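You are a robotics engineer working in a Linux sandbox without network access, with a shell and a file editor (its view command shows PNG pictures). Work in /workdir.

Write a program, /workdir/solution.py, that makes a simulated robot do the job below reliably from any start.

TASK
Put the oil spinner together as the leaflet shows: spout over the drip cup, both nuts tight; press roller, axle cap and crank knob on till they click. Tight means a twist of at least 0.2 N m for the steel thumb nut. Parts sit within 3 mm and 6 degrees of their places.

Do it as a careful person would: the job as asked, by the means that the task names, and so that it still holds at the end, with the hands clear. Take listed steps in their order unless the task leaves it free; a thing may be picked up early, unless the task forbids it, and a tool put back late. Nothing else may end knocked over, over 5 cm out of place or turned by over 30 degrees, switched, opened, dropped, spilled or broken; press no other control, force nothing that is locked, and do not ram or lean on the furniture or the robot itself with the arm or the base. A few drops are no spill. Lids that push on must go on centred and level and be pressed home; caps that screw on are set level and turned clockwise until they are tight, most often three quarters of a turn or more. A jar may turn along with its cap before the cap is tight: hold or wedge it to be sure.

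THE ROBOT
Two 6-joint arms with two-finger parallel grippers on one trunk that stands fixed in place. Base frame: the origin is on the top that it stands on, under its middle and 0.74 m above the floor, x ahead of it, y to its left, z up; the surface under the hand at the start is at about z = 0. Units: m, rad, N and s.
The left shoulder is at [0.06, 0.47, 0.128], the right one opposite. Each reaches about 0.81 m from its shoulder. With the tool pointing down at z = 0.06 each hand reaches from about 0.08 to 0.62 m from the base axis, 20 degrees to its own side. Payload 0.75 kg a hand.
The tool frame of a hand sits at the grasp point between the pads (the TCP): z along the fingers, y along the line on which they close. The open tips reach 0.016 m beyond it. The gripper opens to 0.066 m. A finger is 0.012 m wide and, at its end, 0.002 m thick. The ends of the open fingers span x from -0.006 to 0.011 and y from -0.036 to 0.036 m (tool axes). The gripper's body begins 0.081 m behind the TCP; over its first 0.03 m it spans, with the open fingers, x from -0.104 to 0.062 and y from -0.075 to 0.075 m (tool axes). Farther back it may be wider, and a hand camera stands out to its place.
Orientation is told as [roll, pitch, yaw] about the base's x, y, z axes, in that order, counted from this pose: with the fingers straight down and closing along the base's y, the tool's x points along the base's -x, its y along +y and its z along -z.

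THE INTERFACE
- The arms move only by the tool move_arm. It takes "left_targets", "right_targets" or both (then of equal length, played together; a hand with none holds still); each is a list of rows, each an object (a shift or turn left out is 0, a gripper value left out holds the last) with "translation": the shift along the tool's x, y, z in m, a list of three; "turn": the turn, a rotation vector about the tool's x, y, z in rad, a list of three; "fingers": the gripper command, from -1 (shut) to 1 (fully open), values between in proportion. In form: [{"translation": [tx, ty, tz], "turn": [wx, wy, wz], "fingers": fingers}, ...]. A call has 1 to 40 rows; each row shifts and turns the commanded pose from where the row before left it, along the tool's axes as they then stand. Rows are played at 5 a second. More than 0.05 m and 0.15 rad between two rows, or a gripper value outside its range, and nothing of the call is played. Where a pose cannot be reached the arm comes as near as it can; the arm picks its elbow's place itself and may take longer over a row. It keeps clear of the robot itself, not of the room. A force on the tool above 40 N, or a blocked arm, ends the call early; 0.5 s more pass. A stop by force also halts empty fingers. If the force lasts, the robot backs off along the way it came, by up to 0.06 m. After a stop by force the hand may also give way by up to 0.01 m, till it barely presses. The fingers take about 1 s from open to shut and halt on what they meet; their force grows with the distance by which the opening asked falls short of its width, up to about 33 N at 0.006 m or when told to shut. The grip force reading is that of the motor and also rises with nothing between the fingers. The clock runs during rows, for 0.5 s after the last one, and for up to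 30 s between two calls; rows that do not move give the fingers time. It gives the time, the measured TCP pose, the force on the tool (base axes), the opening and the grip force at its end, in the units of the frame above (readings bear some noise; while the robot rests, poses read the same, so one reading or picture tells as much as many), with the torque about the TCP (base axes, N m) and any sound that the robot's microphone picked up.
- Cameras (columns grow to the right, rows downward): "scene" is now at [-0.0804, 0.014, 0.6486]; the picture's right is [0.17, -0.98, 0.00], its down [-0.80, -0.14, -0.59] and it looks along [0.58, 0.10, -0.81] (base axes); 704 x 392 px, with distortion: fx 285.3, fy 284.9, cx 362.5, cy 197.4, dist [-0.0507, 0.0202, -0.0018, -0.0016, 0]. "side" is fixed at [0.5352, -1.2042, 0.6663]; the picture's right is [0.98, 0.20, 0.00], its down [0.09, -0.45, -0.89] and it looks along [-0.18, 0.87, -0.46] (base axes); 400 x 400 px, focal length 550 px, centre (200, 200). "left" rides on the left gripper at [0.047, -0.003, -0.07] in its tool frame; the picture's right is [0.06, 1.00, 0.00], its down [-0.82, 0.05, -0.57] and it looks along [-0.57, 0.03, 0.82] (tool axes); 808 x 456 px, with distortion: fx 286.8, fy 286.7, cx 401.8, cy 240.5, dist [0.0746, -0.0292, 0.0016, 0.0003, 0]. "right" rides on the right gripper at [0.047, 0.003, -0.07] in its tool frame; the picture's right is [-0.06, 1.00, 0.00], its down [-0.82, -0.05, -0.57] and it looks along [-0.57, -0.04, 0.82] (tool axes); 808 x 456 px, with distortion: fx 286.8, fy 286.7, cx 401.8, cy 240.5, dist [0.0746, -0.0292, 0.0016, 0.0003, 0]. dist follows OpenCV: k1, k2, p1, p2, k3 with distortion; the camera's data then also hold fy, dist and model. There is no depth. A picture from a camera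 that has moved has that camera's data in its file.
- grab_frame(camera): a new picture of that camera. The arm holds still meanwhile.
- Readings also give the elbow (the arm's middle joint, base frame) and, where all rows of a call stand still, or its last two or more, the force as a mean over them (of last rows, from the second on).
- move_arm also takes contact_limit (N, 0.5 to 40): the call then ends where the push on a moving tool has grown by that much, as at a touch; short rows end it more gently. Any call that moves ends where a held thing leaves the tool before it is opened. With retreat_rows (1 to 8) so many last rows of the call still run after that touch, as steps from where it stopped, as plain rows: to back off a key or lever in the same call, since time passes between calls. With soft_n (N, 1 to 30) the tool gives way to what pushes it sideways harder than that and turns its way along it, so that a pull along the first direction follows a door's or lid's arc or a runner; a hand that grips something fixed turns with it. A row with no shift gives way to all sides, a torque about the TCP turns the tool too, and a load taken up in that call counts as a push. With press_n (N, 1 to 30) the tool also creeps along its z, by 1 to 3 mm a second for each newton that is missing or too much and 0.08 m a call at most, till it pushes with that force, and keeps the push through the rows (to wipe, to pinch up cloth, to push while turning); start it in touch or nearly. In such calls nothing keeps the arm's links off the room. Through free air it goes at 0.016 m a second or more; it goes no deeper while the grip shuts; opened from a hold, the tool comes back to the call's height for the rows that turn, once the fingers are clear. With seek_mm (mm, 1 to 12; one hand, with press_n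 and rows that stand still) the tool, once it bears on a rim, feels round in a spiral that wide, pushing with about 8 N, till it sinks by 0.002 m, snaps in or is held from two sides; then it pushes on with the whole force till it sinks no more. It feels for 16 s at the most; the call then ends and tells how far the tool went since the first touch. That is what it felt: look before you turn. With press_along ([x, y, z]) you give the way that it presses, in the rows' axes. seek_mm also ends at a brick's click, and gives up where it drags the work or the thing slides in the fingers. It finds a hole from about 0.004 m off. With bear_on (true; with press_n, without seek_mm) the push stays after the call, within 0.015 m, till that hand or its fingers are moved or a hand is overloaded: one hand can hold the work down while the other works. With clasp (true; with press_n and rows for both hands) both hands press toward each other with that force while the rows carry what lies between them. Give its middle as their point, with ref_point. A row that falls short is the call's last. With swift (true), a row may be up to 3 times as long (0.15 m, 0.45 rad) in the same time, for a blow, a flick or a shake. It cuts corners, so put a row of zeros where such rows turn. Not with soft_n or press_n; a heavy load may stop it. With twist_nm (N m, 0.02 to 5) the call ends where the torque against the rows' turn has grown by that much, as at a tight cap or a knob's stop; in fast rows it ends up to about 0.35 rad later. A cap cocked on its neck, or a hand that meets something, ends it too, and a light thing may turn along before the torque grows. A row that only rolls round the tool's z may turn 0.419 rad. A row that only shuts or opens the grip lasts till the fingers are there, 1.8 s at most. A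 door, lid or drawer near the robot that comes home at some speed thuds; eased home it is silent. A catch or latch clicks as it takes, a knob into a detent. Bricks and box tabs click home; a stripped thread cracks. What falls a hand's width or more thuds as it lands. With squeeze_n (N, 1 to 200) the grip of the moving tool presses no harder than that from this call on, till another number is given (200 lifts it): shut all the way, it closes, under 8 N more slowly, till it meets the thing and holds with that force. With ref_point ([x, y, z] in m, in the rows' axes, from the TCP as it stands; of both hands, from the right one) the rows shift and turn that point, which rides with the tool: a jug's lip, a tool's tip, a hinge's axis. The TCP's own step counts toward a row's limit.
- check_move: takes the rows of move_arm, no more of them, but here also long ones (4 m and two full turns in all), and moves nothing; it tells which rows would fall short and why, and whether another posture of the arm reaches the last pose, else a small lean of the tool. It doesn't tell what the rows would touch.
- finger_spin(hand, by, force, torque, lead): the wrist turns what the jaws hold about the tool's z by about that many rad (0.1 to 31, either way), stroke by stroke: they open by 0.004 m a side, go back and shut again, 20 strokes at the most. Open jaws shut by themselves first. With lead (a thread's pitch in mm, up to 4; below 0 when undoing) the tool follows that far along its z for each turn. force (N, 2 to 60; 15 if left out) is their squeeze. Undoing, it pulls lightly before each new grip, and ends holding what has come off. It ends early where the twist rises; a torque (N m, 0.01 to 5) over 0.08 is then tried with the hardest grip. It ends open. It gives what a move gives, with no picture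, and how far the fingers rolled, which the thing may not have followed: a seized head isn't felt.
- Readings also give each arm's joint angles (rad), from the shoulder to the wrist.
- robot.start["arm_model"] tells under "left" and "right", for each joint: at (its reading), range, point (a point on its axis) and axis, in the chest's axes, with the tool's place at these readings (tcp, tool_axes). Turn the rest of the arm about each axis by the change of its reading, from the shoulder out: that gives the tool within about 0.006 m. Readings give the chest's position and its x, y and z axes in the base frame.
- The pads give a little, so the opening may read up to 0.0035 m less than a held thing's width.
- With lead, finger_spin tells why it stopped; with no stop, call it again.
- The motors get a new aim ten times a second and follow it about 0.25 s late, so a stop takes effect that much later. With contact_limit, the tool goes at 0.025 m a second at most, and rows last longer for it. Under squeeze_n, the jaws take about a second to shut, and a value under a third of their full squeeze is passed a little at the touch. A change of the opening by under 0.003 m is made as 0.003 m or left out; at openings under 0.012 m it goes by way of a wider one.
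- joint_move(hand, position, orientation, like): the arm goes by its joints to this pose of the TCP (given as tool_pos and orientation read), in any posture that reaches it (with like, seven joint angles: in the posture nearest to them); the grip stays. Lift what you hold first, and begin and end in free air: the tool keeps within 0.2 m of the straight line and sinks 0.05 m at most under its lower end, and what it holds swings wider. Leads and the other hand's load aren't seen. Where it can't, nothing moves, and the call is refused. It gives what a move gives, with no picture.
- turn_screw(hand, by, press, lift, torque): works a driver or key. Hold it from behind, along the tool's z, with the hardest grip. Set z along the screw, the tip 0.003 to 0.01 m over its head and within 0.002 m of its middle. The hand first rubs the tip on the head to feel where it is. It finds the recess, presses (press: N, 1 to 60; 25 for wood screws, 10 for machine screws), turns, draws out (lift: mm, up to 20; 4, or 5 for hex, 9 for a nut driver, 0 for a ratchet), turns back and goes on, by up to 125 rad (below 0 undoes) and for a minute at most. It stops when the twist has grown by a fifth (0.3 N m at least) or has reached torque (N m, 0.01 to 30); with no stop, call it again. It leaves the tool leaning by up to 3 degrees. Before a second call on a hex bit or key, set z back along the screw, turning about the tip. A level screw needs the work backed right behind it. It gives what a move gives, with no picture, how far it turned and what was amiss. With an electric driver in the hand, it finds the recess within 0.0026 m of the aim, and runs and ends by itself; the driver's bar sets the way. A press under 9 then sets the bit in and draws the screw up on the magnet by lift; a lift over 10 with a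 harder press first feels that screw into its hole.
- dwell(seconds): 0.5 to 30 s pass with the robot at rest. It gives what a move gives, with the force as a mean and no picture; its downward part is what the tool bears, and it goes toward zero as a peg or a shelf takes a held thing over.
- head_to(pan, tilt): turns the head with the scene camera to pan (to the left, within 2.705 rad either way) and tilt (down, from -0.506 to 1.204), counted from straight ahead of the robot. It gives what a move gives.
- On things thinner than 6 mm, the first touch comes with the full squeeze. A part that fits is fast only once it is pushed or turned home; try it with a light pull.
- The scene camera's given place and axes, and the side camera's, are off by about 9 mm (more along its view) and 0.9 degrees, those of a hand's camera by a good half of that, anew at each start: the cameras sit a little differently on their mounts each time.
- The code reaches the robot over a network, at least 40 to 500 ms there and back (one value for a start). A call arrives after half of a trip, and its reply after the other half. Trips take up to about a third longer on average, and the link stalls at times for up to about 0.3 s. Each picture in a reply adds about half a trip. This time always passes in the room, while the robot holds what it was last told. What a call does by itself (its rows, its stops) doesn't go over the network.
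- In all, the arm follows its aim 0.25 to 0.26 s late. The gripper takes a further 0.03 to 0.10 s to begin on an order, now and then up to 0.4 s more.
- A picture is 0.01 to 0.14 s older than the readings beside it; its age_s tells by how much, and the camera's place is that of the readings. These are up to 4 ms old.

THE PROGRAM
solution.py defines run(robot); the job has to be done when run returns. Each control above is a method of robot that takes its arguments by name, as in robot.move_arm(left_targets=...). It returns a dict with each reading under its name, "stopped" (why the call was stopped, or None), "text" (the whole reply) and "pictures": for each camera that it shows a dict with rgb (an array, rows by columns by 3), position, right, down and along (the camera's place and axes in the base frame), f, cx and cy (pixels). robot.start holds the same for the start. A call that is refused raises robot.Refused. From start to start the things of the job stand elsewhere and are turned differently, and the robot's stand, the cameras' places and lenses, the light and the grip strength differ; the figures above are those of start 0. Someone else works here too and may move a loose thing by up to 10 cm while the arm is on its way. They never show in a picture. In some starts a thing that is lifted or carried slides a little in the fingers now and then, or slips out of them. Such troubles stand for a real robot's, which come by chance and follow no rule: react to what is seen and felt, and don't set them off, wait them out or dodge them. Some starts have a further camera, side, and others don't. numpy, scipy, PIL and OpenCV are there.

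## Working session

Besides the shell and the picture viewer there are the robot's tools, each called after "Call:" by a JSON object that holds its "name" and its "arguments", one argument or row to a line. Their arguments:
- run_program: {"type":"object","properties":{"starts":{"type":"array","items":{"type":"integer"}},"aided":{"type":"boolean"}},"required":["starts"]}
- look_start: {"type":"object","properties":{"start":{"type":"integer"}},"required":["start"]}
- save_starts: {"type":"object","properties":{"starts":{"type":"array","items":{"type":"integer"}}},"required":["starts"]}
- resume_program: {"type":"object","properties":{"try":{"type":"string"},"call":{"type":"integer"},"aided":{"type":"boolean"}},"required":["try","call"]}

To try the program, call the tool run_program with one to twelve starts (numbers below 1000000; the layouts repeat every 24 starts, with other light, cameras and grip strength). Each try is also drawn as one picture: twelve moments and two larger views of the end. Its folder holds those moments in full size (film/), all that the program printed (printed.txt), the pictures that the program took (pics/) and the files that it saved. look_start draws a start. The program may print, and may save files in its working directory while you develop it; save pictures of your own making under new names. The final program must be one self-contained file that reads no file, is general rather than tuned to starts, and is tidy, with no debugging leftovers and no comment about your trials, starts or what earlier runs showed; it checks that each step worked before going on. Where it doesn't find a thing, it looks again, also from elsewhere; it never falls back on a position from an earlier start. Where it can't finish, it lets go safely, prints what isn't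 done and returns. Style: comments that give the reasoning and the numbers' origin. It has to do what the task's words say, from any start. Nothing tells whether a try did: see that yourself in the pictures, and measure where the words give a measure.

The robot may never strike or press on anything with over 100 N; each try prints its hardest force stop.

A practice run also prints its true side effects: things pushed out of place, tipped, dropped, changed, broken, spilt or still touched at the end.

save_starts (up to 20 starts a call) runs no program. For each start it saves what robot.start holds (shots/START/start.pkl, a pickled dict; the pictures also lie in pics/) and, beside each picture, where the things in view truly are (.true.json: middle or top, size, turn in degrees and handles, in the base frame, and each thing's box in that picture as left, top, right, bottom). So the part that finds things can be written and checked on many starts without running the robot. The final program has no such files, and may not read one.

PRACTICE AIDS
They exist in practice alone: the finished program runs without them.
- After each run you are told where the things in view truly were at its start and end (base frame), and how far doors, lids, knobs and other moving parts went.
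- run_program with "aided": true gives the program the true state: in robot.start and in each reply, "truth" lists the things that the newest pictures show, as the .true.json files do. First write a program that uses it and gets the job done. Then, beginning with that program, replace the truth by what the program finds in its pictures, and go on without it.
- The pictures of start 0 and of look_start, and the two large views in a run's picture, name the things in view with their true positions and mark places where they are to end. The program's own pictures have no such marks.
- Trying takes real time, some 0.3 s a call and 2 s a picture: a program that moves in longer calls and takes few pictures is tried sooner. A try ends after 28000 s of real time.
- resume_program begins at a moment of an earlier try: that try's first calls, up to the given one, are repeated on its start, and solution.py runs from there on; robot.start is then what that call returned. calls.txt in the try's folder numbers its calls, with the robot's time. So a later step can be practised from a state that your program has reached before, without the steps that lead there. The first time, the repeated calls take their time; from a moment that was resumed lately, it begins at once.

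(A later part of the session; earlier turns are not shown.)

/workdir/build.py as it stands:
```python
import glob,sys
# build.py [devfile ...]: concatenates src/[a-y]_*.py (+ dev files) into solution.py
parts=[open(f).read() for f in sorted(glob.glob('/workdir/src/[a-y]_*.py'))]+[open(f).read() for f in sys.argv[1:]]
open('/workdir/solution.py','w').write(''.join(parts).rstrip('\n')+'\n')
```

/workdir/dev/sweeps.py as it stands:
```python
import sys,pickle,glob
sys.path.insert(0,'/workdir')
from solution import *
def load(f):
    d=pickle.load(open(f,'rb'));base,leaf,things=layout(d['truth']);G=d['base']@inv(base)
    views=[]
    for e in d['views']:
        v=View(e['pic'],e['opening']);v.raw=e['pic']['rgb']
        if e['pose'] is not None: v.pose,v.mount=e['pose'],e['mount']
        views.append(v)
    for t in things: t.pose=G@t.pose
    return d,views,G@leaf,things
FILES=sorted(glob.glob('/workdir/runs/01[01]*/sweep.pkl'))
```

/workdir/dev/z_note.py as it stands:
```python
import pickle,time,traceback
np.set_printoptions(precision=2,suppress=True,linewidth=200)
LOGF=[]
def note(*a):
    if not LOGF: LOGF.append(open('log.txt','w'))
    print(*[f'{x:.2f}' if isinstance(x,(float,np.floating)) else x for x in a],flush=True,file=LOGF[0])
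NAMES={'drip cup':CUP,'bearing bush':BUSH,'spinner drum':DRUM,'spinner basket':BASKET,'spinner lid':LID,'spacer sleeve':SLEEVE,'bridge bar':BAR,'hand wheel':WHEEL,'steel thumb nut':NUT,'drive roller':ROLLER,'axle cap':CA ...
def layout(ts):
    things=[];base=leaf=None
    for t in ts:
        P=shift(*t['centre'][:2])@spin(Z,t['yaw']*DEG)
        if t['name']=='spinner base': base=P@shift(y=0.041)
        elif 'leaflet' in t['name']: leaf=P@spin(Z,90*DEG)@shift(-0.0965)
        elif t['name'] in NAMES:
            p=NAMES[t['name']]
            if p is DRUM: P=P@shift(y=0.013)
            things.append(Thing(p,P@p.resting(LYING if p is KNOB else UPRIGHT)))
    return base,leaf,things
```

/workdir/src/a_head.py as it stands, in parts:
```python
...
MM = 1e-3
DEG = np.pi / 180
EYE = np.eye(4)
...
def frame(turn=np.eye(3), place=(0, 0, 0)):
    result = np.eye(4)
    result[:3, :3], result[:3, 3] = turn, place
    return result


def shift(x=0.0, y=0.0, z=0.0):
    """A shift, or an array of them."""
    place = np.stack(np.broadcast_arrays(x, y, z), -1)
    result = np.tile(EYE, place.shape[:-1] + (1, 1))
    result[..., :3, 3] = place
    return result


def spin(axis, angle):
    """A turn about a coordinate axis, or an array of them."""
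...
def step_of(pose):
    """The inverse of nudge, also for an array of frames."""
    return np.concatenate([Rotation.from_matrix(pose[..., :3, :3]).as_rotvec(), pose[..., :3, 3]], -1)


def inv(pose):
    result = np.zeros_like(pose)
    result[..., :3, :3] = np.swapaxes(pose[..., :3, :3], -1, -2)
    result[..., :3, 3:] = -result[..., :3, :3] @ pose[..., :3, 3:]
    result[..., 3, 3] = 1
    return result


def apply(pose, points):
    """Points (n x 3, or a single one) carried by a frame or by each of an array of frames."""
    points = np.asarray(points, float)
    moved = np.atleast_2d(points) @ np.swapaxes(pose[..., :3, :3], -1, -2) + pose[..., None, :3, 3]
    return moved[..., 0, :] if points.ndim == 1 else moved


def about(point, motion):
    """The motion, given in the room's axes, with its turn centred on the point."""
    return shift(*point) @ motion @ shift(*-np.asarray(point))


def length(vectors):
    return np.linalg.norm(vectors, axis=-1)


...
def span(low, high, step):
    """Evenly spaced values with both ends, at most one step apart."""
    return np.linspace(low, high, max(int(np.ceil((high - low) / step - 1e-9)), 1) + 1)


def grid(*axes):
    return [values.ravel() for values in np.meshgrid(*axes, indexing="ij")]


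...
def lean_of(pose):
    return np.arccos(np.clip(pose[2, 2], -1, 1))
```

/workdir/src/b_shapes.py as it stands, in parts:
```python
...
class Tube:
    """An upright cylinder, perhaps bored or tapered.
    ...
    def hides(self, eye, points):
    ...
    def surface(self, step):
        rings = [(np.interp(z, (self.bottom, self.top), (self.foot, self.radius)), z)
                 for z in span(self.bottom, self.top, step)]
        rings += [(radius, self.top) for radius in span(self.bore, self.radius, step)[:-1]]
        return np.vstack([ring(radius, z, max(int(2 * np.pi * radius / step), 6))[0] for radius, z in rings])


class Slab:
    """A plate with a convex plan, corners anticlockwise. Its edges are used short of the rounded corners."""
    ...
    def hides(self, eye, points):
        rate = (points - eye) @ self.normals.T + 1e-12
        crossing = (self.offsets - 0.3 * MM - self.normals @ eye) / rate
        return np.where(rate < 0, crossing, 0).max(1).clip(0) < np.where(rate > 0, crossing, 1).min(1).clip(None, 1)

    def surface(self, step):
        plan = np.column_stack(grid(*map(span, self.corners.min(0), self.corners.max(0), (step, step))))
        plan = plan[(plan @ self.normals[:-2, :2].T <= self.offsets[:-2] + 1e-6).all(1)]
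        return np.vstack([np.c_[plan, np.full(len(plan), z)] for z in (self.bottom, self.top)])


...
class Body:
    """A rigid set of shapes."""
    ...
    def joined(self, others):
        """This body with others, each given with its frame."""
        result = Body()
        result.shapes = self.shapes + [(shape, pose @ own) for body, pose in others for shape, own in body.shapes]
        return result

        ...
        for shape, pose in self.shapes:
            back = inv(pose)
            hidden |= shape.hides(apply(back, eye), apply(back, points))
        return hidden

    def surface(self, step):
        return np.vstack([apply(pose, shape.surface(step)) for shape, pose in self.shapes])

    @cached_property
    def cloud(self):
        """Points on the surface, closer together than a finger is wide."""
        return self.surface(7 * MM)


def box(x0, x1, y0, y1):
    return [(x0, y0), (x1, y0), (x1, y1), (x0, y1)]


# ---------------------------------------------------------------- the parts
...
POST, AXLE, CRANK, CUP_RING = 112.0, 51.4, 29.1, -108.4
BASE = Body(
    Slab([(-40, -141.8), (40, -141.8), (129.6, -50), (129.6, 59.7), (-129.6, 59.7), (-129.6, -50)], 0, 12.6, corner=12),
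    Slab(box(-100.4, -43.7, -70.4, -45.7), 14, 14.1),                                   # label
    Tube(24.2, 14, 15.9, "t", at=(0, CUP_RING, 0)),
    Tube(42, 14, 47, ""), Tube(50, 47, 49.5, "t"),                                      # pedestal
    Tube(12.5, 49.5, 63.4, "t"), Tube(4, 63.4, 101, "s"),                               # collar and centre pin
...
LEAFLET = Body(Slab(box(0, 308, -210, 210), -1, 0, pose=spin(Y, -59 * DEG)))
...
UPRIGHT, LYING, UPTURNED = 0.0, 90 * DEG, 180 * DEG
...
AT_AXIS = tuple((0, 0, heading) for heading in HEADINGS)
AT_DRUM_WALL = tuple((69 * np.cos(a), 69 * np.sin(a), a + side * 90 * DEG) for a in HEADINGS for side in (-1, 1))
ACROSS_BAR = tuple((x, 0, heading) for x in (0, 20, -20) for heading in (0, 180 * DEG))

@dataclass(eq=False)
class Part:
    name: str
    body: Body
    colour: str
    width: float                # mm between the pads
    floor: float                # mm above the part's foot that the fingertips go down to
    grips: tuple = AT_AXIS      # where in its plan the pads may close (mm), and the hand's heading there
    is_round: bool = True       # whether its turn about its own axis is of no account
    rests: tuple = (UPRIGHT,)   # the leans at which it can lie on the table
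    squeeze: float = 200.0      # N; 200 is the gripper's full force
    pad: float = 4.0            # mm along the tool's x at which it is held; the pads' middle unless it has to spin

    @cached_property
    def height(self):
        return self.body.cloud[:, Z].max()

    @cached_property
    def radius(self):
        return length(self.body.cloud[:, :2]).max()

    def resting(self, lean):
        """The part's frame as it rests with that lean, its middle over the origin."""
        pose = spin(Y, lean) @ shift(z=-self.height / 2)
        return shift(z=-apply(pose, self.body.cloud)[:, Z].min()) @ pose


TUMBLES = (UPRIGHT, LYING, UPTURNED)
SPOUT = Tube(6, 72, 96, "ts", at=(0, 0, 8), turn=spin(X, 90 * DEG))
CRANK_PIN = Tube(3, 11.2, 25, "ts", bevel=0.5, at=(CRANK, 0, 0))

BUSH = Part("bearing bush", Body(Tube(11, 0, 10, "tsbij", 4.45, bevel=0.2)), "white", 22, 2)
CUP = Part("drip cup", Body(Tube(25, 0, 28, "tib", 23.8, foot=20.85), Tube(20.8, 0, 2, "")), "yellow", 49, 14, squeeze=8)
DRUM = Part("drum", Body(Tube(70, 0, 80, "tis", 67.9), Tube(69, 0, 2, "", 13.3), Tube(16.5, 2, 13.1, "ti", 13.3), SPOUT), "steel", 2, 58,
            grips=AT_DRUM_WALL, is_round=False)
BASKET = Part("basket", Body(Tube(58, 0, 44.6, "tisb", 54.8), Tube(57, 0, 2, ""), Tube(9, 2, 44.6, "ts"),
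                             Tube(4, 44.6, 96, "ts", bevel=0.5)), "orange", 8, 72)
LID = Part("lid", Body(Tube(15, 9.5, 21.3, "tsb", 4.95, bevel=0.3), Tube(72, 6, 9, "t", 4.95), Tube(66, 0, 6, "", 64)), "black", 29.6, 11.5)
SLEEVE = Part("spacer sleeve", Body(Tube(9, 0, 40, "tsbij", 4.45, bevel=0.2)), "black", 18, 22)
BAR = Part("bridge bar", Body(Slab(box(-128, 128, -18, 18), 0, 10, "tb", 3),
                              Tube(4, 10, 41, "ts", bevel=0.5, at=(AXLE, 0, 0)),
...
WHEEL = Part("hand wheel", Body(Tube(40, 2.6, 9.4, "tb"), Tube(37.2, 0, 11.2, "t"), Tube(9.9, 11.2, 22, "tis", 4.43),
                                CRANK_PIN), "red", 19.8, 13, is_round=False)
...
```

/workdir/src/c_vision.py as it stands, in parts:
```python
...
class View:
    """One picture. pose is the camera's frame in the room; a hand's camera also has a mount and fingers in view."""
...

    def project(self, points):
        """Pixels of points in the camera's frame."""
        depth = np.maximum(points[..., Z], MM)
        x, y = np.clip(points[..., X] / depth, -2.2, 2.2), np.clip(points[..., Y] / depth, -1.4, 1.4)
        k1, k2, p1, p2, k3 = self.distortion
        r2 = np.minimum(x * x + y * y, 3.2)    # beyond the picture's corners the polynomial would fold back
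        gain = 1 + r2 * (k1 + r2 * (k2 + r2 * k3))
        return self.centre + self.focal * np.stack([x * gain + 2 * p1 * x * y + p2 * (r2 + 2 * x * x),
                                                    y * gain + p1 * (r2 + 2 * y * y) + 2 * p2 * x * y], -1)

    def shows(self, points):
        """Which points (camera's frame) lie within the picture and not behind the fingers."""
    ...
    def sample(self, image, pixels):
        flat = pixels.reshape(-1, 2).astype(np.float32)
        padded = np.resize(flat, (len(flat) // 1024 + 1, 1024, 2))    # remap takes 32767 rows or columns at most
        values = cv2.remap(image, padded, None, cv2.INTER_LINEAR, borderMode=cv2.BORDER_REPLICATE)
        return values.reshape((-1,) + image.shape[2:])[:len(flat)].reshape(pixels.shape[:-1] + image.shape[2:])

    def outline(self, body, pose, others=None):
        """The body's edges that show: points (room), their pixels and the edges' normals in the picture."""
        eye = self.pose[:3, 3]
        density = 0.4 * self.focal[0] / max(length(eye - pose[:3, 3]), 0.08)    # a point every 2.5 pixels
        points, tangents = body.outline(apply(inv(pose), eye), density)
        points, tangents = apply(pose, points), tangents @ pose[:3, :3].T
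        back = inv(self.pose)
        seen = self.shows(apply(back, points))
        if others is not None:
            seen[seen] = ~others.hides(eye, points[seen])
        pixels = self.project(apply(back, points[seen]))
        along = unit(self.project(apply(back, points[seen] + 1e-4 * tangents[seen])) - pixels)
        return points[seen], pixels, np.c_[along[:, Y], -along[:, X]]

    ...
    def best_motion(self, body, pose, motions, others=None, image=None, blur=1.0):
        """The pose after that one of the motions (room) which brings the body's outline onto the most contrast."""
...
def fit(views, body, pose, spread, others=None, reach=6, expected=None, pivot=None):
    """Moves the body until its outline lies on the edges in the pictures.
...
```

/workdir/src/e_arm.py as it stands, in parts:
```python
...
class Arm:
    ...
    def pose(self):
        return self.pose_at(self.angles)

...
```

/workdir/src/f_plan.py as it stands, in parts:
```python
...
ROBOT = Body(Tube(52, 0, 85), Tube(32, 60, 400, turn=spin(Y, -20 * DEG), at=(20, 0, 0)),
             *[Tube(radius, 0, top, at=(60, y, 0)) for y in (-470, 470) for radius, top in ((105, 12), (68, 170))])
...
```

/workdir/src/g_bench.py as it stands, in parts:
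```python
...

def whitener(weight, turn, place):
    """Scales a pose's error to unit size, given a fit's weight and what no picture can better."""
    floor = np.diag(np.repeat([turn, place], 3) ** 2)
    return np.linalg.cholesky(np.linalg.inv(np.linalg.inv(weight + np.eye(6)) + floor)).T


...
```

View /tmp/m.png

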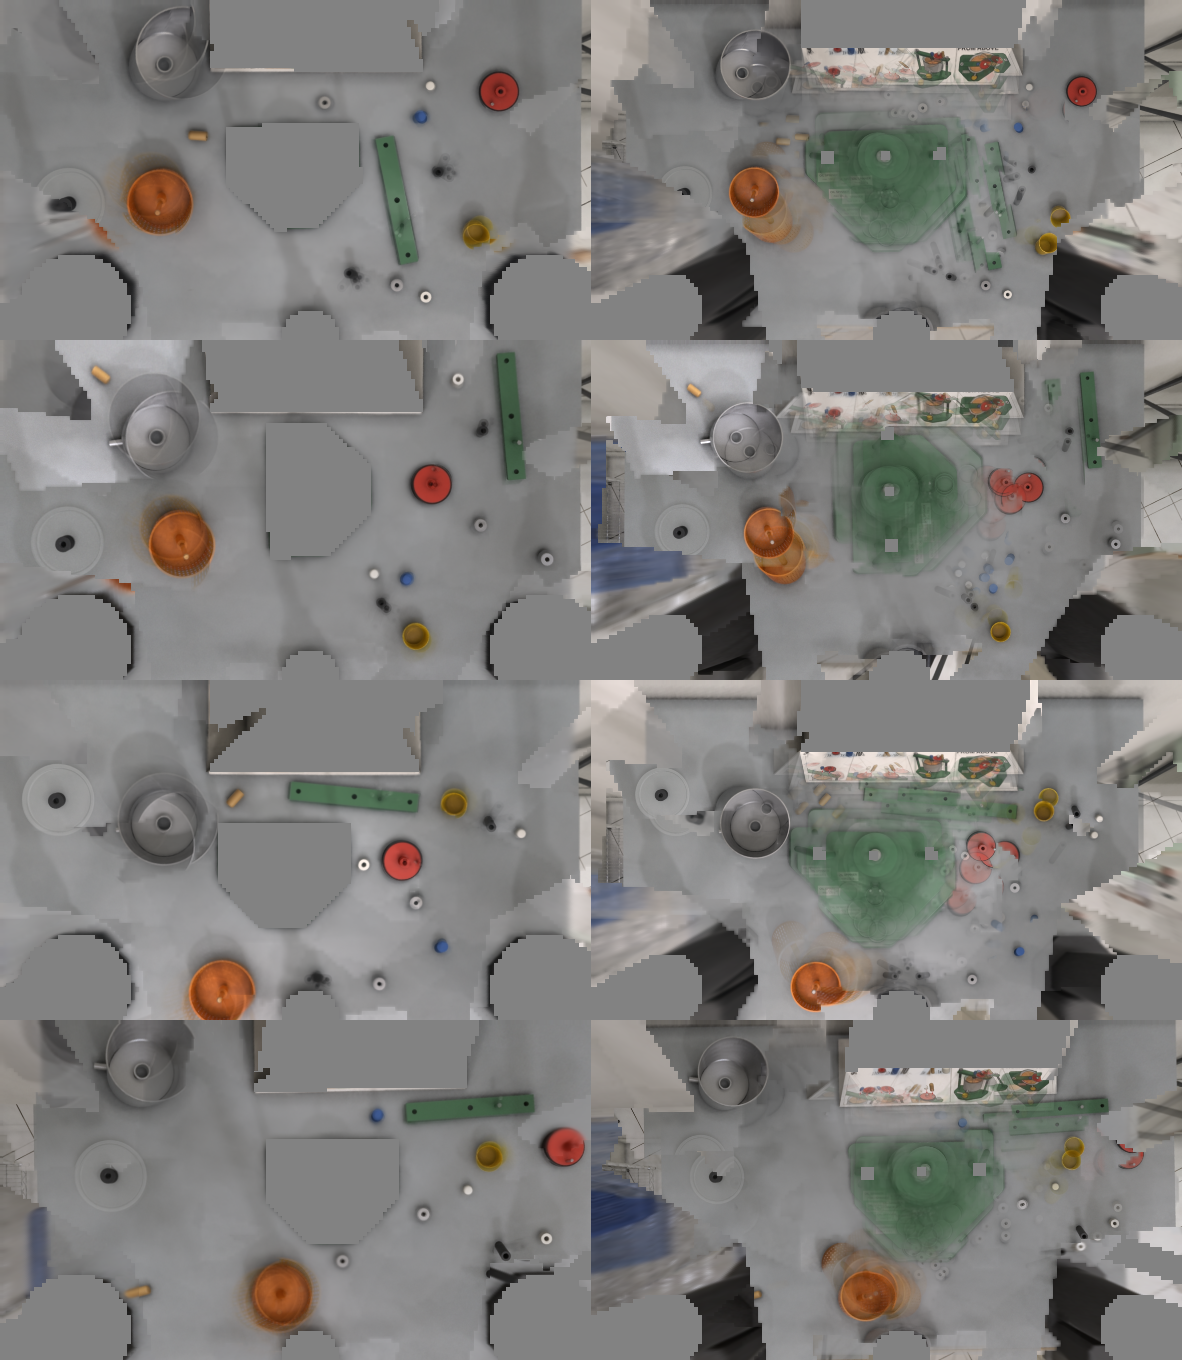

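```bash
cd /workdir; python - <<'E'
import re
s=open('src/c_vision.py').read()
s=s.replace('''    def project(self, points):
        """Pixels of points in the camera's frame."""''','''    @cached_property
    def tint(self):
        """Logs of brightness, of red to green and of blue to green, counted from those of the bare table."""
        logs = np.log(self.rgb + 4) @ np.float32([[1 / 3, 1, 0], [1 / 3, -1, -1], [1 / 3, 0, 1]])
        points = apply(inv(self.pose), np.column_stack(grid(span(0.03, 0.6, 0.01), span(-0.55, 0.6, 0.01), [0])))
        samples = np.vstack([self.sample(logs, self.project(points[self.shows(points)])), (np.log(120), 0, 0)])
        return logs - np.median(samples[length(samples[:, 1:]) < 0.28], axis=0).astype(np.float32)    # it is grey

    def project(self, points):
        """Pixels of points in the camera's frame."""''')
open('src/c_vision.py','w').write(s)
E
python build.py dev/z_note.py; cat > /tmp/t3.py <<'E'
import sys;sys.path.insert(0,'/workdir/dev')
from sweeps import *
import collections
R=collections.defaultdict(list)
for f in FILES:
    d,views,leaf,things=load(f)
    for t in things:
        sh=t.part.body.shapes[1 if t.part is WHEEL else 0][0]
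        pts=sh.surface(0.003);pts=apply(t.pose,pts)
        oth=Body().joined([(BASE,d['base']),(LEAFLET,leaf),(ROBOT,EYE)]+[(u.part.body,u.pose) for u in things])
        vs=sorted(views[1:],key=lambda v:length(v.pose[:3,3]-t.pose[:3,3])+10*(not v.shows(apply(inv(v.pose),t.pose[None,:3,3]))[0]))[:3]
        for v in vs:
            p=pts[::max(1,len(pts)//150)];p=p[~oth.hides(v.pose[:3,3],p)];p=apply(inv(v.pose),p);p=p[v.shows(p)]
            if len(p)>10: R[t.part.name].append(np.percentile(v.sample(v.tint,v.project(p)),[25,50,75],axis=0))
for k,a in R.items():
    a=np.array(a)
    print(f'{k:15s}',len(a),'med range',a[:,1].min(0),a[:,1].max(0),' q25 min',a[:,0].min(0),' q75 max',a[:,2].max(0))
E
python /tmp/t3.py
```

```text
drip cup        23 med range [-0.82  0.16 -1.86] [-0.32  0.3  -0.45]  q25 min [-1.12  0.1  -2.41]  q75 max [-0.19  0.34 -0.21]
bearing bush    24 med range [-0.18  0.   -0.04] [0.28 0.03 0.01]  q25 min [-0.45 -0.01 -0.06]  q75 max [0.53 0.04 0.04]
drum            22 med range [-0.48 -0.01 -0.01] [-0.11  0.02  0.01]  q25 min [-0.68 -0.01 -0.02]  q75 max [-0.02  0.03  0.01]
basket          24 med range [-0.81  0.36 -0.82] [-0.1   0.63 -0.25]  q25 min [-0.94  0.14 -0.91]  q75 max [-0.04  0.65 -0.07]
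lid             24 med range [-1.02 -0.01 -0.02] [-0.4   0.02  0.02]  q25 min [-1.26 -0.02 -0.03]  q75 max [-0.15  0.03  0.02]
spacer sleeve   47 med range [-1.37 -0.01 -0.02] [-0.37  0.01  0.02]  q25 min [-1.47 -0.02 -0.04]  q75 max [-0.19  0.02  0.03]
bridge bar      24 med range [-0.58 -0.38 -0.31] [-0.24 -0.17 -0.13]  q25 min [-0.64 -0.4  -0.32]  q75 max [-0.1  -0.13 -0.1 ]
hand wheel      24 med range [-0.65  0.77 -0.2 ] [-0.19  1.11 -0.07]  q25 min [-0.77  0.68 -0.21]  q75 max [-0.11  1.12 -0.06]
thumb nut       48 med range [-0.42 -0.01 -0.02] [0.23 0.02 0.02]  q25 min [-0.59 -0.01 -0.04]  q75 max [0.55 0.04 0.04]
drive roller    24 med range [-0.69 -0.35  0.29] [-0.21 -0.18  0.46]  q25 min [-1.09 -0.38  0.09]  q75 max [-0.15 -0.03  0.48]
axle cap        24 med range [-0.11  0.01 -0.05] [ 0.17  0.04 -0.01]  q25 min [-0.32 -0.   -0.07]  q75 max [0.44 0.04 0.01]
crank knob      24 med range [-0.56  0.04 -0.4 ] [ 0.25  0.25 -0.03]  q25 min [-1.03  0.04 -0.45]  q75 max [ 0.3   0.26 -0.03]
```

```bash
cd /workdir; python - <<'E'
s=open('src/b_shapes.py').read()
a=s.index('@dataclass(eq=False)\nclass Part:')
s=s[:a]+'''@dataclass(eq=False)
class Part:
    name: str
    body: Body                  # its first shape has the part's colour
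    colour: str
    width: float                # mm between the pads
    floor: float                # mm above the part's foot that the fingertips go down to
    grips: tuple = AT_AXIS      # where in its plan the pads may close (mm), and the hand's heading there
    rests: tuple = (UPRIGHT,)   # the leans at which it can lie on the table
    mark: Body = None           # the detail that tells which way it faces
    turns: tuple = ()           # the turns about its middle that change nothing but the mark's place
    is_round: bool = True       # whether its turn about its own axis is of no account
    squeeze: float = 200.0      # N; 200 is the gripper's full force
    pad: float = 4.0            # mm along the tool's x at which it is held; the pads' middle unless it has to spin

    @cached_property
    def height(self):
        return self.body.cloud[:, Z].max()

    @cached_property
    def radius(self):
        return length(self.body.cloud[:, :2]).max()

    @cached_property
    def face(self):
        """Points on the coloured shape."""
        return Body(self.body.shapes[0][0]).surface(max(self.radius / 8, 2.5 * MM))

    def resting(self, lean):
        """The part's frame as it rests with that lean, its middle over the origin."""
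        pose = spin(Y, lean) @ shift(z=-self.height / 2)
        return shift(z=-apply(pose, self.body.cloud)[:, Z].min()) @ pose


TUMBLES = (UPRIGHT, LYING, UPTURNED)
ANY_YAW, HALF_TURN, END_OVER_END = spin(Z, np.arange(0, 360, 3) * DEG), spin(Z, np.r_[0, np.pi]), spin(Y, np.r_[0, np.pi])
SPOUT = Tube(6, 72, 96, "ts", at=(0, 0, 8), turn=spin(X, 90 * DEG))
AXLE_PIN = Tube(4, 10, 41, "ts", bevel=0.5, at=(AXLE, 0, 0))
CRANK_PIN = Tube(3, 11.2, 25, "ts", bevel=0.5, at=(CRANK, 0, 0))
NUT_NECK = Tube(8, 0, 4, "b", 4.3)


def push_on(name, radius, height, bevel, bore, colour, floor):
    """A cylinder with a blind hole in its foot."""
    return Part(name, Body(Tube(radius, 0, height, bevel=bevel)), colour, 2 * radius, floor, rests=TUMBLES,
                mark=Body(Tube(bore, 0, 0.1, "b")), turns=END_OVER_END)


BUSH = Part("bearing bush", Body(Tube(11, 0, 10, "tsbij", 4.45, bevel=0.2)), "white", 22, 2, rests=(UPRIGHT, LYING))
CUP = Part("drip cup", Body(Tube(25, 0, 28, "tib", 23.8, foot=20.85), Tube(20.8, 0, 2, "")), "yellow", 49, 14, squeeze=8)
DRUM = Part("drum", Body(Tube(70, 0, 80, "tis", 67.9), Tube(69, 0, 2, "", 13.3), Tube(16.5, 2, 13.1, "ti", 13.3), SPOUT),
            "steel", 2, 58, AT_DRUM_WALL, mark=Body(SPOUT), turns=ANY_YAW, is_round=False)
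BASKET = Part("basket", Body(Tube(58, 0, 44.6, "tisb", 54.8), Tube(57, 0, 2, ""), Tube(9, 2, 44.6, "ts"),
                             Tube(4, 44.6, 96, "ts", bevel=0.5)), "orange", 8, 72)
LID = Part("lid", Body(Tube(15, 9.5, 21.3, "tsbi", 4.95, bevel=0.3), Tube(72, 6, 9, "t", 4.95), Tube(66, 0, 6, "", 64)),
           "black", 29.6, 11.5)
SLEEVE = Part("spacer sleeve", Body(Tube(9, 0, 40, "tsbij", 4.45, bevel=0.2)), "black", 18, 22, rests=(UPRIGHT, LYING))
BAR = Part("bridge bar", Body(Slab(box(-128, 128, -18, 18), 0, 10, "tb", 3), AXLE_PIN,
                              *[Tube(radius, 9.9, 10, "t", at=(x, 0, 0)) for x, radius in ((-POST, 4.5), (0, 5.2), (POST, 4.5))]),
           "green", 36, 1.5, ACROSS_BAR, mark=Body(AXLE_PIN), turns=HALF_TURN, is_round=False)
NUT = Part("thumb nut", Body(Tube(12.6, 4, 14, "tsbi", 4.3), NUT_NECK), "steel", 25.2, 4.5, pad=0)
WHEEL = Part("hand wheel", Body(Tube(37.2, 0, 11.2, "t"), Tube(40, 2.6, 9.4, "tb"), Tube(9.9, 11.2, 22, "tis", 4.43), CRANK_PIN),
             "red", 19.8, 13, mark=Body(CRANK_PIN), turns=ANY_YAW, is_round=False)
ROLLER = push_on("drive roller", 11, 18, 0.3, 4, "blue", 5)
CAP = push_on("axle cap", 9, 13, 0.6, 4, "white", 3)
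KNOB = push_on("crank knob", 9, 36, 0.6, 3.1, "tan", 16)
'''
open('src/b_shapes.py','w').write(s)
s=open('src/g_bench.py').read()
a=s.index('@dataclass(eq=False)\nclass Thing:');b=s.index('def whitener')
s=s[:a]+s[b:]
open('src/g_bench.py','w').write(s)
E
cat > src/d_find.py <<'E'
# ---------------------------------------------------------------- finding things

# The bounds of each colour's tint (see View.tint), from pictures of the parts in many lights.
COLOURS = {"green": [(-1.2, -0.6, -0.5), (0.3, -0.15, -0.08)], "blue": [(-1.2, -0.6, 0.15), (0.3, -0.1, 0.8)],
           "red": [(-1.2, 0.68, -0.35), (0.3, 1.6, 0.1)], "orange": [(-1.2, 0.33, -1.2), (0.3, 0.75, -0.25)],
           "tan": [(-0.7, 0.08, -0.5), (0.6, 0.32, -0.14)], "yellow": [(-1.4, 0.05, -3), (0.3, 0.4, -0.5)],
           "black": [(-3, -0.06, -0.06), (-0.55, 0.06, 0.06)], "white": [(0, -0.05, -0.08), (0.9, 0.06, 0.05)],
           "steel": [(-0.65, -0.05, -0.05), (0.4, 0.05, 0.05)]}

# The table is mapped from straight above, at the heights where the parts have their top edges.
CELL = 2 * MM
MAP_X, MAP_Y = np.arange(-0.02, 0.72, CELL), np.arange(-0.62, 0.68, CELL)
MAP_LEVELS = np.array([12, 26, 42, 80]) * MM
CONVINCING = 0.3    # the merit from which a thing counts as seen


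@dataclass(eq=False)
class Thing:
    part: Part
    pose: np.ndarray         # in the room while it is loose, in the tool's frame while held, else in the base's
    merit: float = 1.0       # how well the pictures bear it out, from 0 to 1
    oriented: bool = True    # false until its mark has been seen

    @property
    def middle(self):
        return apply(self.pose, (0, 0, self.part.height / 2))

    @property
    def lean(self):
        return round(lean_of(self.pose) / LYING) * LYING


def likeness(tint, colour):
    low, high = np.float32(COLOURS[colour])
    return np.exp(-((np.maximum(np.maximum(low - tint, tint - high), 0) / np.float32([0.15, 0.05, 0.05])) ** 2).sum(-1))


class Map:
    """The views' tints, projected onto one level and blended; near and steep views count most."""

    def __init__(self, views, level, screen=None):
        points = np.column_stack(grid(MAP_X[::4], MAP_Y[::4], [level]))
        fine = np.stack(np.meshgrid(np.arange(len(MAP_Y)) / 4, np.arange(len(MAP_X)) / 4), -1).astype(np.float32)
        total, weights = 0, 1e-3
        for view in views:
            eye, local = view.pose[:3, 3], apply(inv(view.pose), points)
            weight = view.shows(local) * ((eye[Z] - level) / length(local) ** 2) ** 3
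            if screen:
                weight[weight > 0] *= ~screen.hides(eye, points[weight > 0])
            coarse = np.c_[view.project(local), weight].reshape(len(MAP_X[::4]), -1, 3).astype(np.float32)
            coarse[..., 2] = cv2.erode(coarse[..., 2], np.ones((3, 3)))
            coarse = cv2.remap(coarse, fine, None, cv2.INTER_LINEAR, borderMode=cv2.BORDER_REPLICATE)
            total = total + coarse[..., 2:] * cv2.remap(view.tint, coarse[..., :2].copy(), None, cv2.INTER_LINEAR)
            weights = weights + coarse[..., 2:]
        self.tint = total / weights

    @cached_property
    def edges(self):
        """The products of the slopes, scaled so that a clear edge gives 1 across itself and 0 along itself."""
        x, y = np.gradient(self.tint, axis=(0, 1))
        products = np.array([(x * x).sum(-1), 2 * (x * y).sum(-1), (y * y).sum(-1)])
        return products / (products[0] + products[2] + 0.04 ** 2)

    @staticmethod
    def mean_over(image, points, weights=1.0):
        """For each cell, the mean of the image over the points laid out round that cell."""
        cells = np.round(points[:, :2] / CELL).astype(int)
        half = abs(cells).max()
        kernel = np.zeros((2 * half + 1, 2 * half + 1), np.float32)
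        np.add.at(kernel, tuple((cells + half).T), weights / len(points))
        return cv2.filter2D(image, -1, kernel, borderType=cv2.BORDER_CONSTANT)

    def match(self, body, face, colour, poses):
        """For each cell, how well the body fits there in the best of the poses, and which pose that is."""
        coloured, scores = likeness(self.tint, colour), []
        points, tangents = body.outline(apply(inv(poses[0]), (0, 0, 9.0)), 2 / CELL)
        for pose in poses:
            x, y, _ = (tangents @ pose[:3, :3].T).T
            outlined = sum(self.mean_over(image, apply(pose, points), weights)
                           for image, weights in zip(self.edges, (y * y, -x * y, x * x)))
            scores.append(outlined * self.mean_over(coloured, apply(pose, face)))
        return np.max(scores, 0), np.argmax(scores, 0)


def peaks(scores, count):
    """The highest cells that lie 20 mm apart: their indices and their shifts."""
    scores = scores * (scores >= cv2.dilate(scores, np.ones((21, 21))))
    cells = [np.unravel_index(k, scores.shape) for k in np.argsort(-scores, None)[:count]]
    return [(cell, shift(MAP_X[cell[0]], MAP_Y[cell[1]])) for cell in cells if scores[cell] > 0.03]


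def nearest_views(views, point, count):
    """The views that show the point largest and from most nearly above."""
    views = [view for view in views if view.shows(apply(inv(view.pose), [point]))[0]]
    return sorted(views, key=lambda view: length(view.pose[:3, 3] - point) ** 2 / (view.pose[Z, 3] - point[Z]))[:count]


def weigh(view, thing, others, doubt=7.0):
    """The thing as one view shows it, when its place on the table is known to within doubt (mm)."""
    part = thing.part
    has_heading = part is BAR or thing.lean == LYING
    yaws = span(-1, 1, 0.34) * (4 if part is BAR else 12) * DEG if has_heading else [0]
    x, y, yaw = grid(*[span(-doubt, doubt, doubt / 6) * MM] * 2, yaws)
    pose = view.best_motion(part.body, thing.pose, about(thing.middle, shift(x, y) @ spin(Z, yaw)), others)
    found = fit([view], part.body, pose, (0.01, 0.01, 5 if has_heading else 0.01, 4, 4, 0.7), others, reach=4)
    eye, face = view.pose[:3, 3], apply(found.pose, part.face)
    face = apply(inv(view.pose), face[~others.joined([(part.body, found.pose)]).hides(eye, face)])
    colours = likeness(view.sample(view.tint, view.project(face[view.shows(face)])), part.colour)
    whole = len(part.body.outline(apply(inv(pose), eye), view.density(pose))[0])
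    merit = found.support * colours.sum() / (len(colours) + 1) * min(found.count / (0.6 * whole), 1)
    return Thing(part, found.pose, merit, thing.oriented)


def orient(thing, views, others):
    """Turns the thing so that its mark lies where the views show it, and notes whether they leave no doubt."""
    part, middle = thing.part, shift(z=thing.part.height / 2)
    turns = middle @ part.turns @ inv(middle)
    scores = np.zeros(len(turns))
    for view in nearest_views(views, thing.middle, 6):
        seen = weigh(view, thing, others, 3)
        if seen.merit > CONVINCING:
            screen = others.joined([(part.body, seen.pose)])
            for k, turn in enumerate(turns):
                _, pixels, normals = view.outline(part.mark, seen.pose @ turn, screen)
                change = view.sample(view.tones, pixels + 1.5 * normals) - view.sample(view.tones, pixels - 1.5 * normals)
                scores[k] += (np.minimum(length(change), 1.5) - 0.7).sum()
    best = turns[scores.argmax()]
    rivals = length(step_of(inv(best) @ turns)[:, :3]) > 25 * DEG
    thing.pose, thing.lead = thing.pose @ best, (scores.max(), scores[rivals].max())
    thing.oriented = scores.max() - scores[rivals].max() > 6


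def find(parts, views, known, screen, tumbled=False):
    """Things for as many of the parts as the views show, apart from the known bodies (body, pose)."""
    maps, others, proposals = {}, Body().joined(known), []
    taken = cKDTree(np.vstack([apply(pose, body.cloud) for body, pose in known]))
    free = taken.query(np.column_stack(grid(MAP_X[::2], MAP_Y[::2], [0.012])), distance_upper_bound=9 * MM)[0] > 1
    free = cv2.resize(free.reshape(len(MAP_X[::2]), -1).astype(np.float32), (len(MAP_Y), len(MAP_X)))
    for part in dict.fromkeys(parts):
        for lean in part.rests[:2] if tumbled or part is KNOB else part.rests[:1]:
            yaws = np.arange(0, 180, 5 if part is BAR else 15) if part is BAR or lean == LYING else np.zeros(1)
            poses = spin(Z, yaws * DEG) @ part.resting(lean)
            level = abs(MAP_LEVELS - apply(poses[0], part.face)[:, Z].max() + 3 * MM).argmin()
            if level not in maps:
                maps[level] = Map(views, MAP_LEVELS[level], screen)
            scores, which = maps[level].match(part.body, part.face, part.colour, poses)
            for cell, place in peaks(scores * free, 6):
                thing = Thing(part, place @ poses[which[cell]], oriented=part.mark is None)
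                seen = sorted((weigh(view, thing, others) for view in nearest_views(views, thing.middle, 3)), key=lambda t: -t.merit)
                if seen:
                    seen[0].merit, seen[0].score = np.mean([t.merit for t in seen[:2]]), scores[cell]
                    proposals.append(seen[0])
    found, wanted = [], list(parts)
    for thing in sorted(proposals, key=lambda thing: -thing.merit):
        cloud = cKDTree(apply(thing.pose, thing.part.body.cloud)[:, :2])
        apart = all(cloud.query(other.middle[:2])[0] > 5 * MM and length(other.middle[:2] - thing.middle[:2]) > 12 * MM
                    and cKDTree(apply(other.pose, other.part.body.cloud)[:, :2]).query(thing.middle[:2])[0] > 5 * MM for other in found)
        if thing.merit > CONVINCING and thing.part in wanted and apart:
            wanted.remove(thing.part)
            found.append(thing)
    find.proposals = proposals
    return found


E
python - <<'E'
s=open('/workdir/src/c_vision.py').read()
s=s.replace('''        density = 0.4 * self.focal[0] / max(length(eye - pose[:3, 3]), 0.08)    # a point every 2.5 pixels
        points, tangents = body.outline(apply(inv(pose), eye), density)''','''        points, tangents = body.outline(apply(inv(pose), eye), self.density(pose))''')
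s=s.replace('''    def outline(self, body, pose, others=None):
        """The body's edges''','''    def density(self, pose):
        """Points per metre of outline that make one every 2.5 pixels."""
        return 0.4 * self.focal[0] / max(length(self.pose[:3, 3] - pose[:3, 3]), 0.08)

    def outline(self, body, pose, others=None):
        """The body's edges''')
open('/workdir/src/c_vision.py','w').write(s)
E
python build.py dev/z_note.py; cat > dev/findtest.py <<'E'
import sys;sys.path.insert(0,'/workdir/dev')
from sweeps import *
ALL=[BUSH,CUP,DRUM,BASKET,LID,SLEEVE,SLEEVE,BAR,NUT,NUT,WHEEL,ROLLER,CAP,KNOB]
for f in [FILES[int(k)] for k in sys.argv[1:]]:
    d,views,leaf,things=load(f);t0=time.time()
    known=[(BASE,d['base']),(LEAFLET,leaf),(ROBOT,EYE)]
    found=find(ALL,views[1:],known,Body().joined(known[1:2]));t1=time.time()
    print(f[-22:-10],f'{t1-t0:.1f}s',len(found))
    for t in things:
        c=[u for u in found if u.part is t.part and length(u.middle-t.middle)<0.02]
        txt=f'  {t.part.name:14s}'
        if c:
            u=c[0];txt+=f' merit {u.merit:.2f} score {u.score:.2f} err {(u.middle-t.middle)/MM}'
            if u.part.mark:
                orient(u,views[1:],Body().joined(known+[(w.part.body,w.pose) for w in found if w is not u]))
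                txt+=f' lead {np.array(u.lead)} ang {length(step_of(inv(t.pose)@u.pose)[:3])/DEG:.1f} axis {u.pose[:3,2]@t.pose[:3,2]:.2f}'
        else: txt+=' MISSING'
        ts=[w for w in things if w.part is t.part]
        riv=[u for u in find.proposals if u.part is t.part and min(length(u.middle-w.middle) for w in ts)>0.02]
        if riv:
            r=max(riv,key=lambda u:u.merit);near=min(things,key=lambda w:length(w.middle-r.middle))
            txt+=f' | rival {r.merit:.2f} s{r.score:.2f} '+(near.part.name if length(near.middle[:2]-r.middle[:2])<near.part.radius+0.01 else str(r.middle[:2]))
        print(txt)
    print(f'  orient {time.time()-t1:.1f}s')
E
python dev/findtest.py 0 1
```

```text
s/010_start0 37.7s 14
  drip cup       merit 0.39 score 0.89 err [ 2.33 -1.65  0.  ]
  bearing bush   merit 0.57 score 0.88 err [ 1.12 -1.24  0.03] | rival 0.29 s0.79 thumb nut
  drum           merit 0.80 score 0.47 err [ 1.13  0.62 -0.31] lead [3.35 3.14] ang 10.3 axis 1.00 | rival 0.16 s0.35 [ 0.56 -0.05]
  basket         merit 0.78 score 0.81 err [-0.5  -0.42  2.26]
  lid            merit 0.65 score 0.54 err [-0.73 -0.33  0.03] | rival 0.22 s0.36 drum
  spacer sleeve  merit 0.79 score 0.69 err [ 0.36 -0.63 -0.06] | rival 0.12 s0.60 [0.69 0.21]
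  spacer sleeve  merit 0.84 score 0.76 err [ 1.74  0.45 -0.08] | rival 0.12 s0.60 [0.69 0.21]
  bridge bar     merit 0.59 score 0.63 err [1.15 0.26 0.11] lead [ 47.61 -79.22] ang 0.7 axis 1.00 | rival 0.43 s0.28 bridge bar
  hand wheel     merit 0.70 score 0.64 err [ 2.27  0.77 -0.3 ] lead [85.27 20.85] ang 1.3 axis 1.00
  thumb nut      merit 0.76 score 0.91 err [ 0.9  -1.07 -0.09] | rival 0.49 s0.76 bearing bush
  thumb nut      merit 0.80 score 0.88 err [ 1.25  0.57 -0.11] | rival 0.49 s0.76 bearing bush
  drive roller   merit 0.93 score 0.88 err [1.2  0.79 0.03] lead [  0.   -45.83] ang 32.3 axis 1.00
  axle cap       merit 0.70 score 0.97 err [ 1.15  0.43 -0.02] lead [  0.  -40.5] ang 173.7 axis 1.00 | rival 0.37 s0.75 bearing bush
  crank knob     merit 0.70 score 0.57 err [-0.68  0.54 -0.11] lead [16.88 12.35] ang 0.1 axis 1.00 | rival 0.19 s0.27 [ 0.17 -0.54]
  orient 18.0s
/011_start10 32.0s 14
  drip cup       merit 0.47 score 0.90 err [0.51 3.77 0.04]
  bearing bush   merit 0.67 score 0.90 err [-0.29  0.77 -0.06] | rival 0.24 s0.73 thumb nut
  drum           merit 0.81 score 0.49 err [ 1.46 -0.26  0.26] lead [13.97 -8.74] ang 1.7 axis 1.00 | rival 0.17 s0.31 [ 0.56 -0.05]
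  basket         merit 0.75 score 0.77 err [0.26 1.06 1.75]
  lid            merit 0.55 score 0.59 err [2.16 0.06 0.28] | rival 0.18 s0.36 drum
  spacer sleeve  merit 0.91 score 0.92 err [-0.94  1.16 -0.1 ] | rival 0.27 s0.54 [ 0.05 -0.36]
  spacer sleeve  merit 0.83 score 0.90 err [-0.12  2.79 -0.02] | rival 0.27 s0.54 [ 0.05 -0.36]
  bridge bar     merit 0.63 score 0.68 err [-1.28 -0.54 -0.98] lead [ 20.39 -55.26] ang 0.3 axis 1.00 | rival 0.25 s0.19 [ 0.64 -0.39]
  hand wheel     merit 0.87 score 0.61 err [-0.92  0.45 -1.14] lead [80.43 12.44] ang 0.3 axis 1.00
  thumb nut      merit 0.66 score 0.90 err [-0.21 -0.55 -0.01] | rival 0.40 s0.63 drum
  thumb nut      merit 0.77 score 0.94 err [-0.92  2.16  0.08] | rival 0.40 s0.63 drum
  drive roller   merit 0.92 score 0.87 err [-0.43  3.13  0.01] lead [  0.   -45.86] ang 6.7 axis 1.00
  axle cap       merit 0.73 score 0.94 err [-0.48  2.85 -0.01] lead [  0.   -45.03] ang 28.3 axis 1.00 | rival 0.34 s0.78 bearing bush
  crank knob     merit 0.75 score 0.52 err [ 3.57  1.03 -0.05] lead [14.39  0.  ] ang 180.0 axis -1.00 | rival 0.10 s0.21 [0.54 0.08]
  orient 20.0s
```

```bash
cd /workdir; cat dev/crops.py; python dev/crops.py "crank knob" 32 8; cp /tmp/m.png /tmp/m1.png; python dev/crops.py "drum" 105 6
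```

```text
import sys;sys.path.insert(0,'/workdir/dev')
from sweeps import *
name=sys.argv[1];half=float(sys.argv[2])*MM;n=int(sys.argv[3]);items=[]
for f in FILES:
    d,views,leaf,things=load(f)
    for t in things:
        if t.part.name==name:
            for v in views[1:]:
                c=apply(inv(v.pose),apply(t.pose,(0,0,t.part.height/2)))
                if v.shows(c[None])[0]: items.append((length(c),v,t,c))
items.sort(key=lambda i:i[0]);ims=[]
for dist,v,t,c in items[:n]:
    # virtual camera looking at the part, upright
    ctr=apply(v.pose,c);z=unit(ctr-v.pose[:3,3]);x=unit(np.cross(z,[0,0,1]));y=np.cross(z,x)
    u,w=np.meshgrid(np.linspace(-half,half,360),np.linspace(-half,half,360))
    px=v.project(apply(inv(v.pose),(ctr+u[...,None]*x+w[...,None]*y).reshape(-1,3))).reshape(360,360,2).astype(np.float32)
    im=cv2.remap(v.raw,px,None,cv2.INTER_CUBIC).astype(float);im=np.clip(im*170/np.percentile(im,80),0,255).astype(np.uint8)[...,::-1].copy()
    P=v.outline(t.part.body,t.pose)[0];r=P-v.pose[:3,3];r=r/(r@z)[:,None]*dist
    for a,b in zip(r@x,r@y): cv2.circle(im,(int((a/half+1)*180),int((b/half+1)*180)),0,(0,0,255))
    cv2.putText(im,f'{dist:.2f} el{np.degrees(np.arcsin(-z[2])):.0f}',(3,14),0,0.45,(0,255,255),1);ims.append(im)
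while len(ims)%4: ims.append(ims[0]*0)
cv2.imwrite('/tmp/m.png',np.vstack([np.hstack(ims[i:i+4]) for i in range(0,len(ims),4)]))
```

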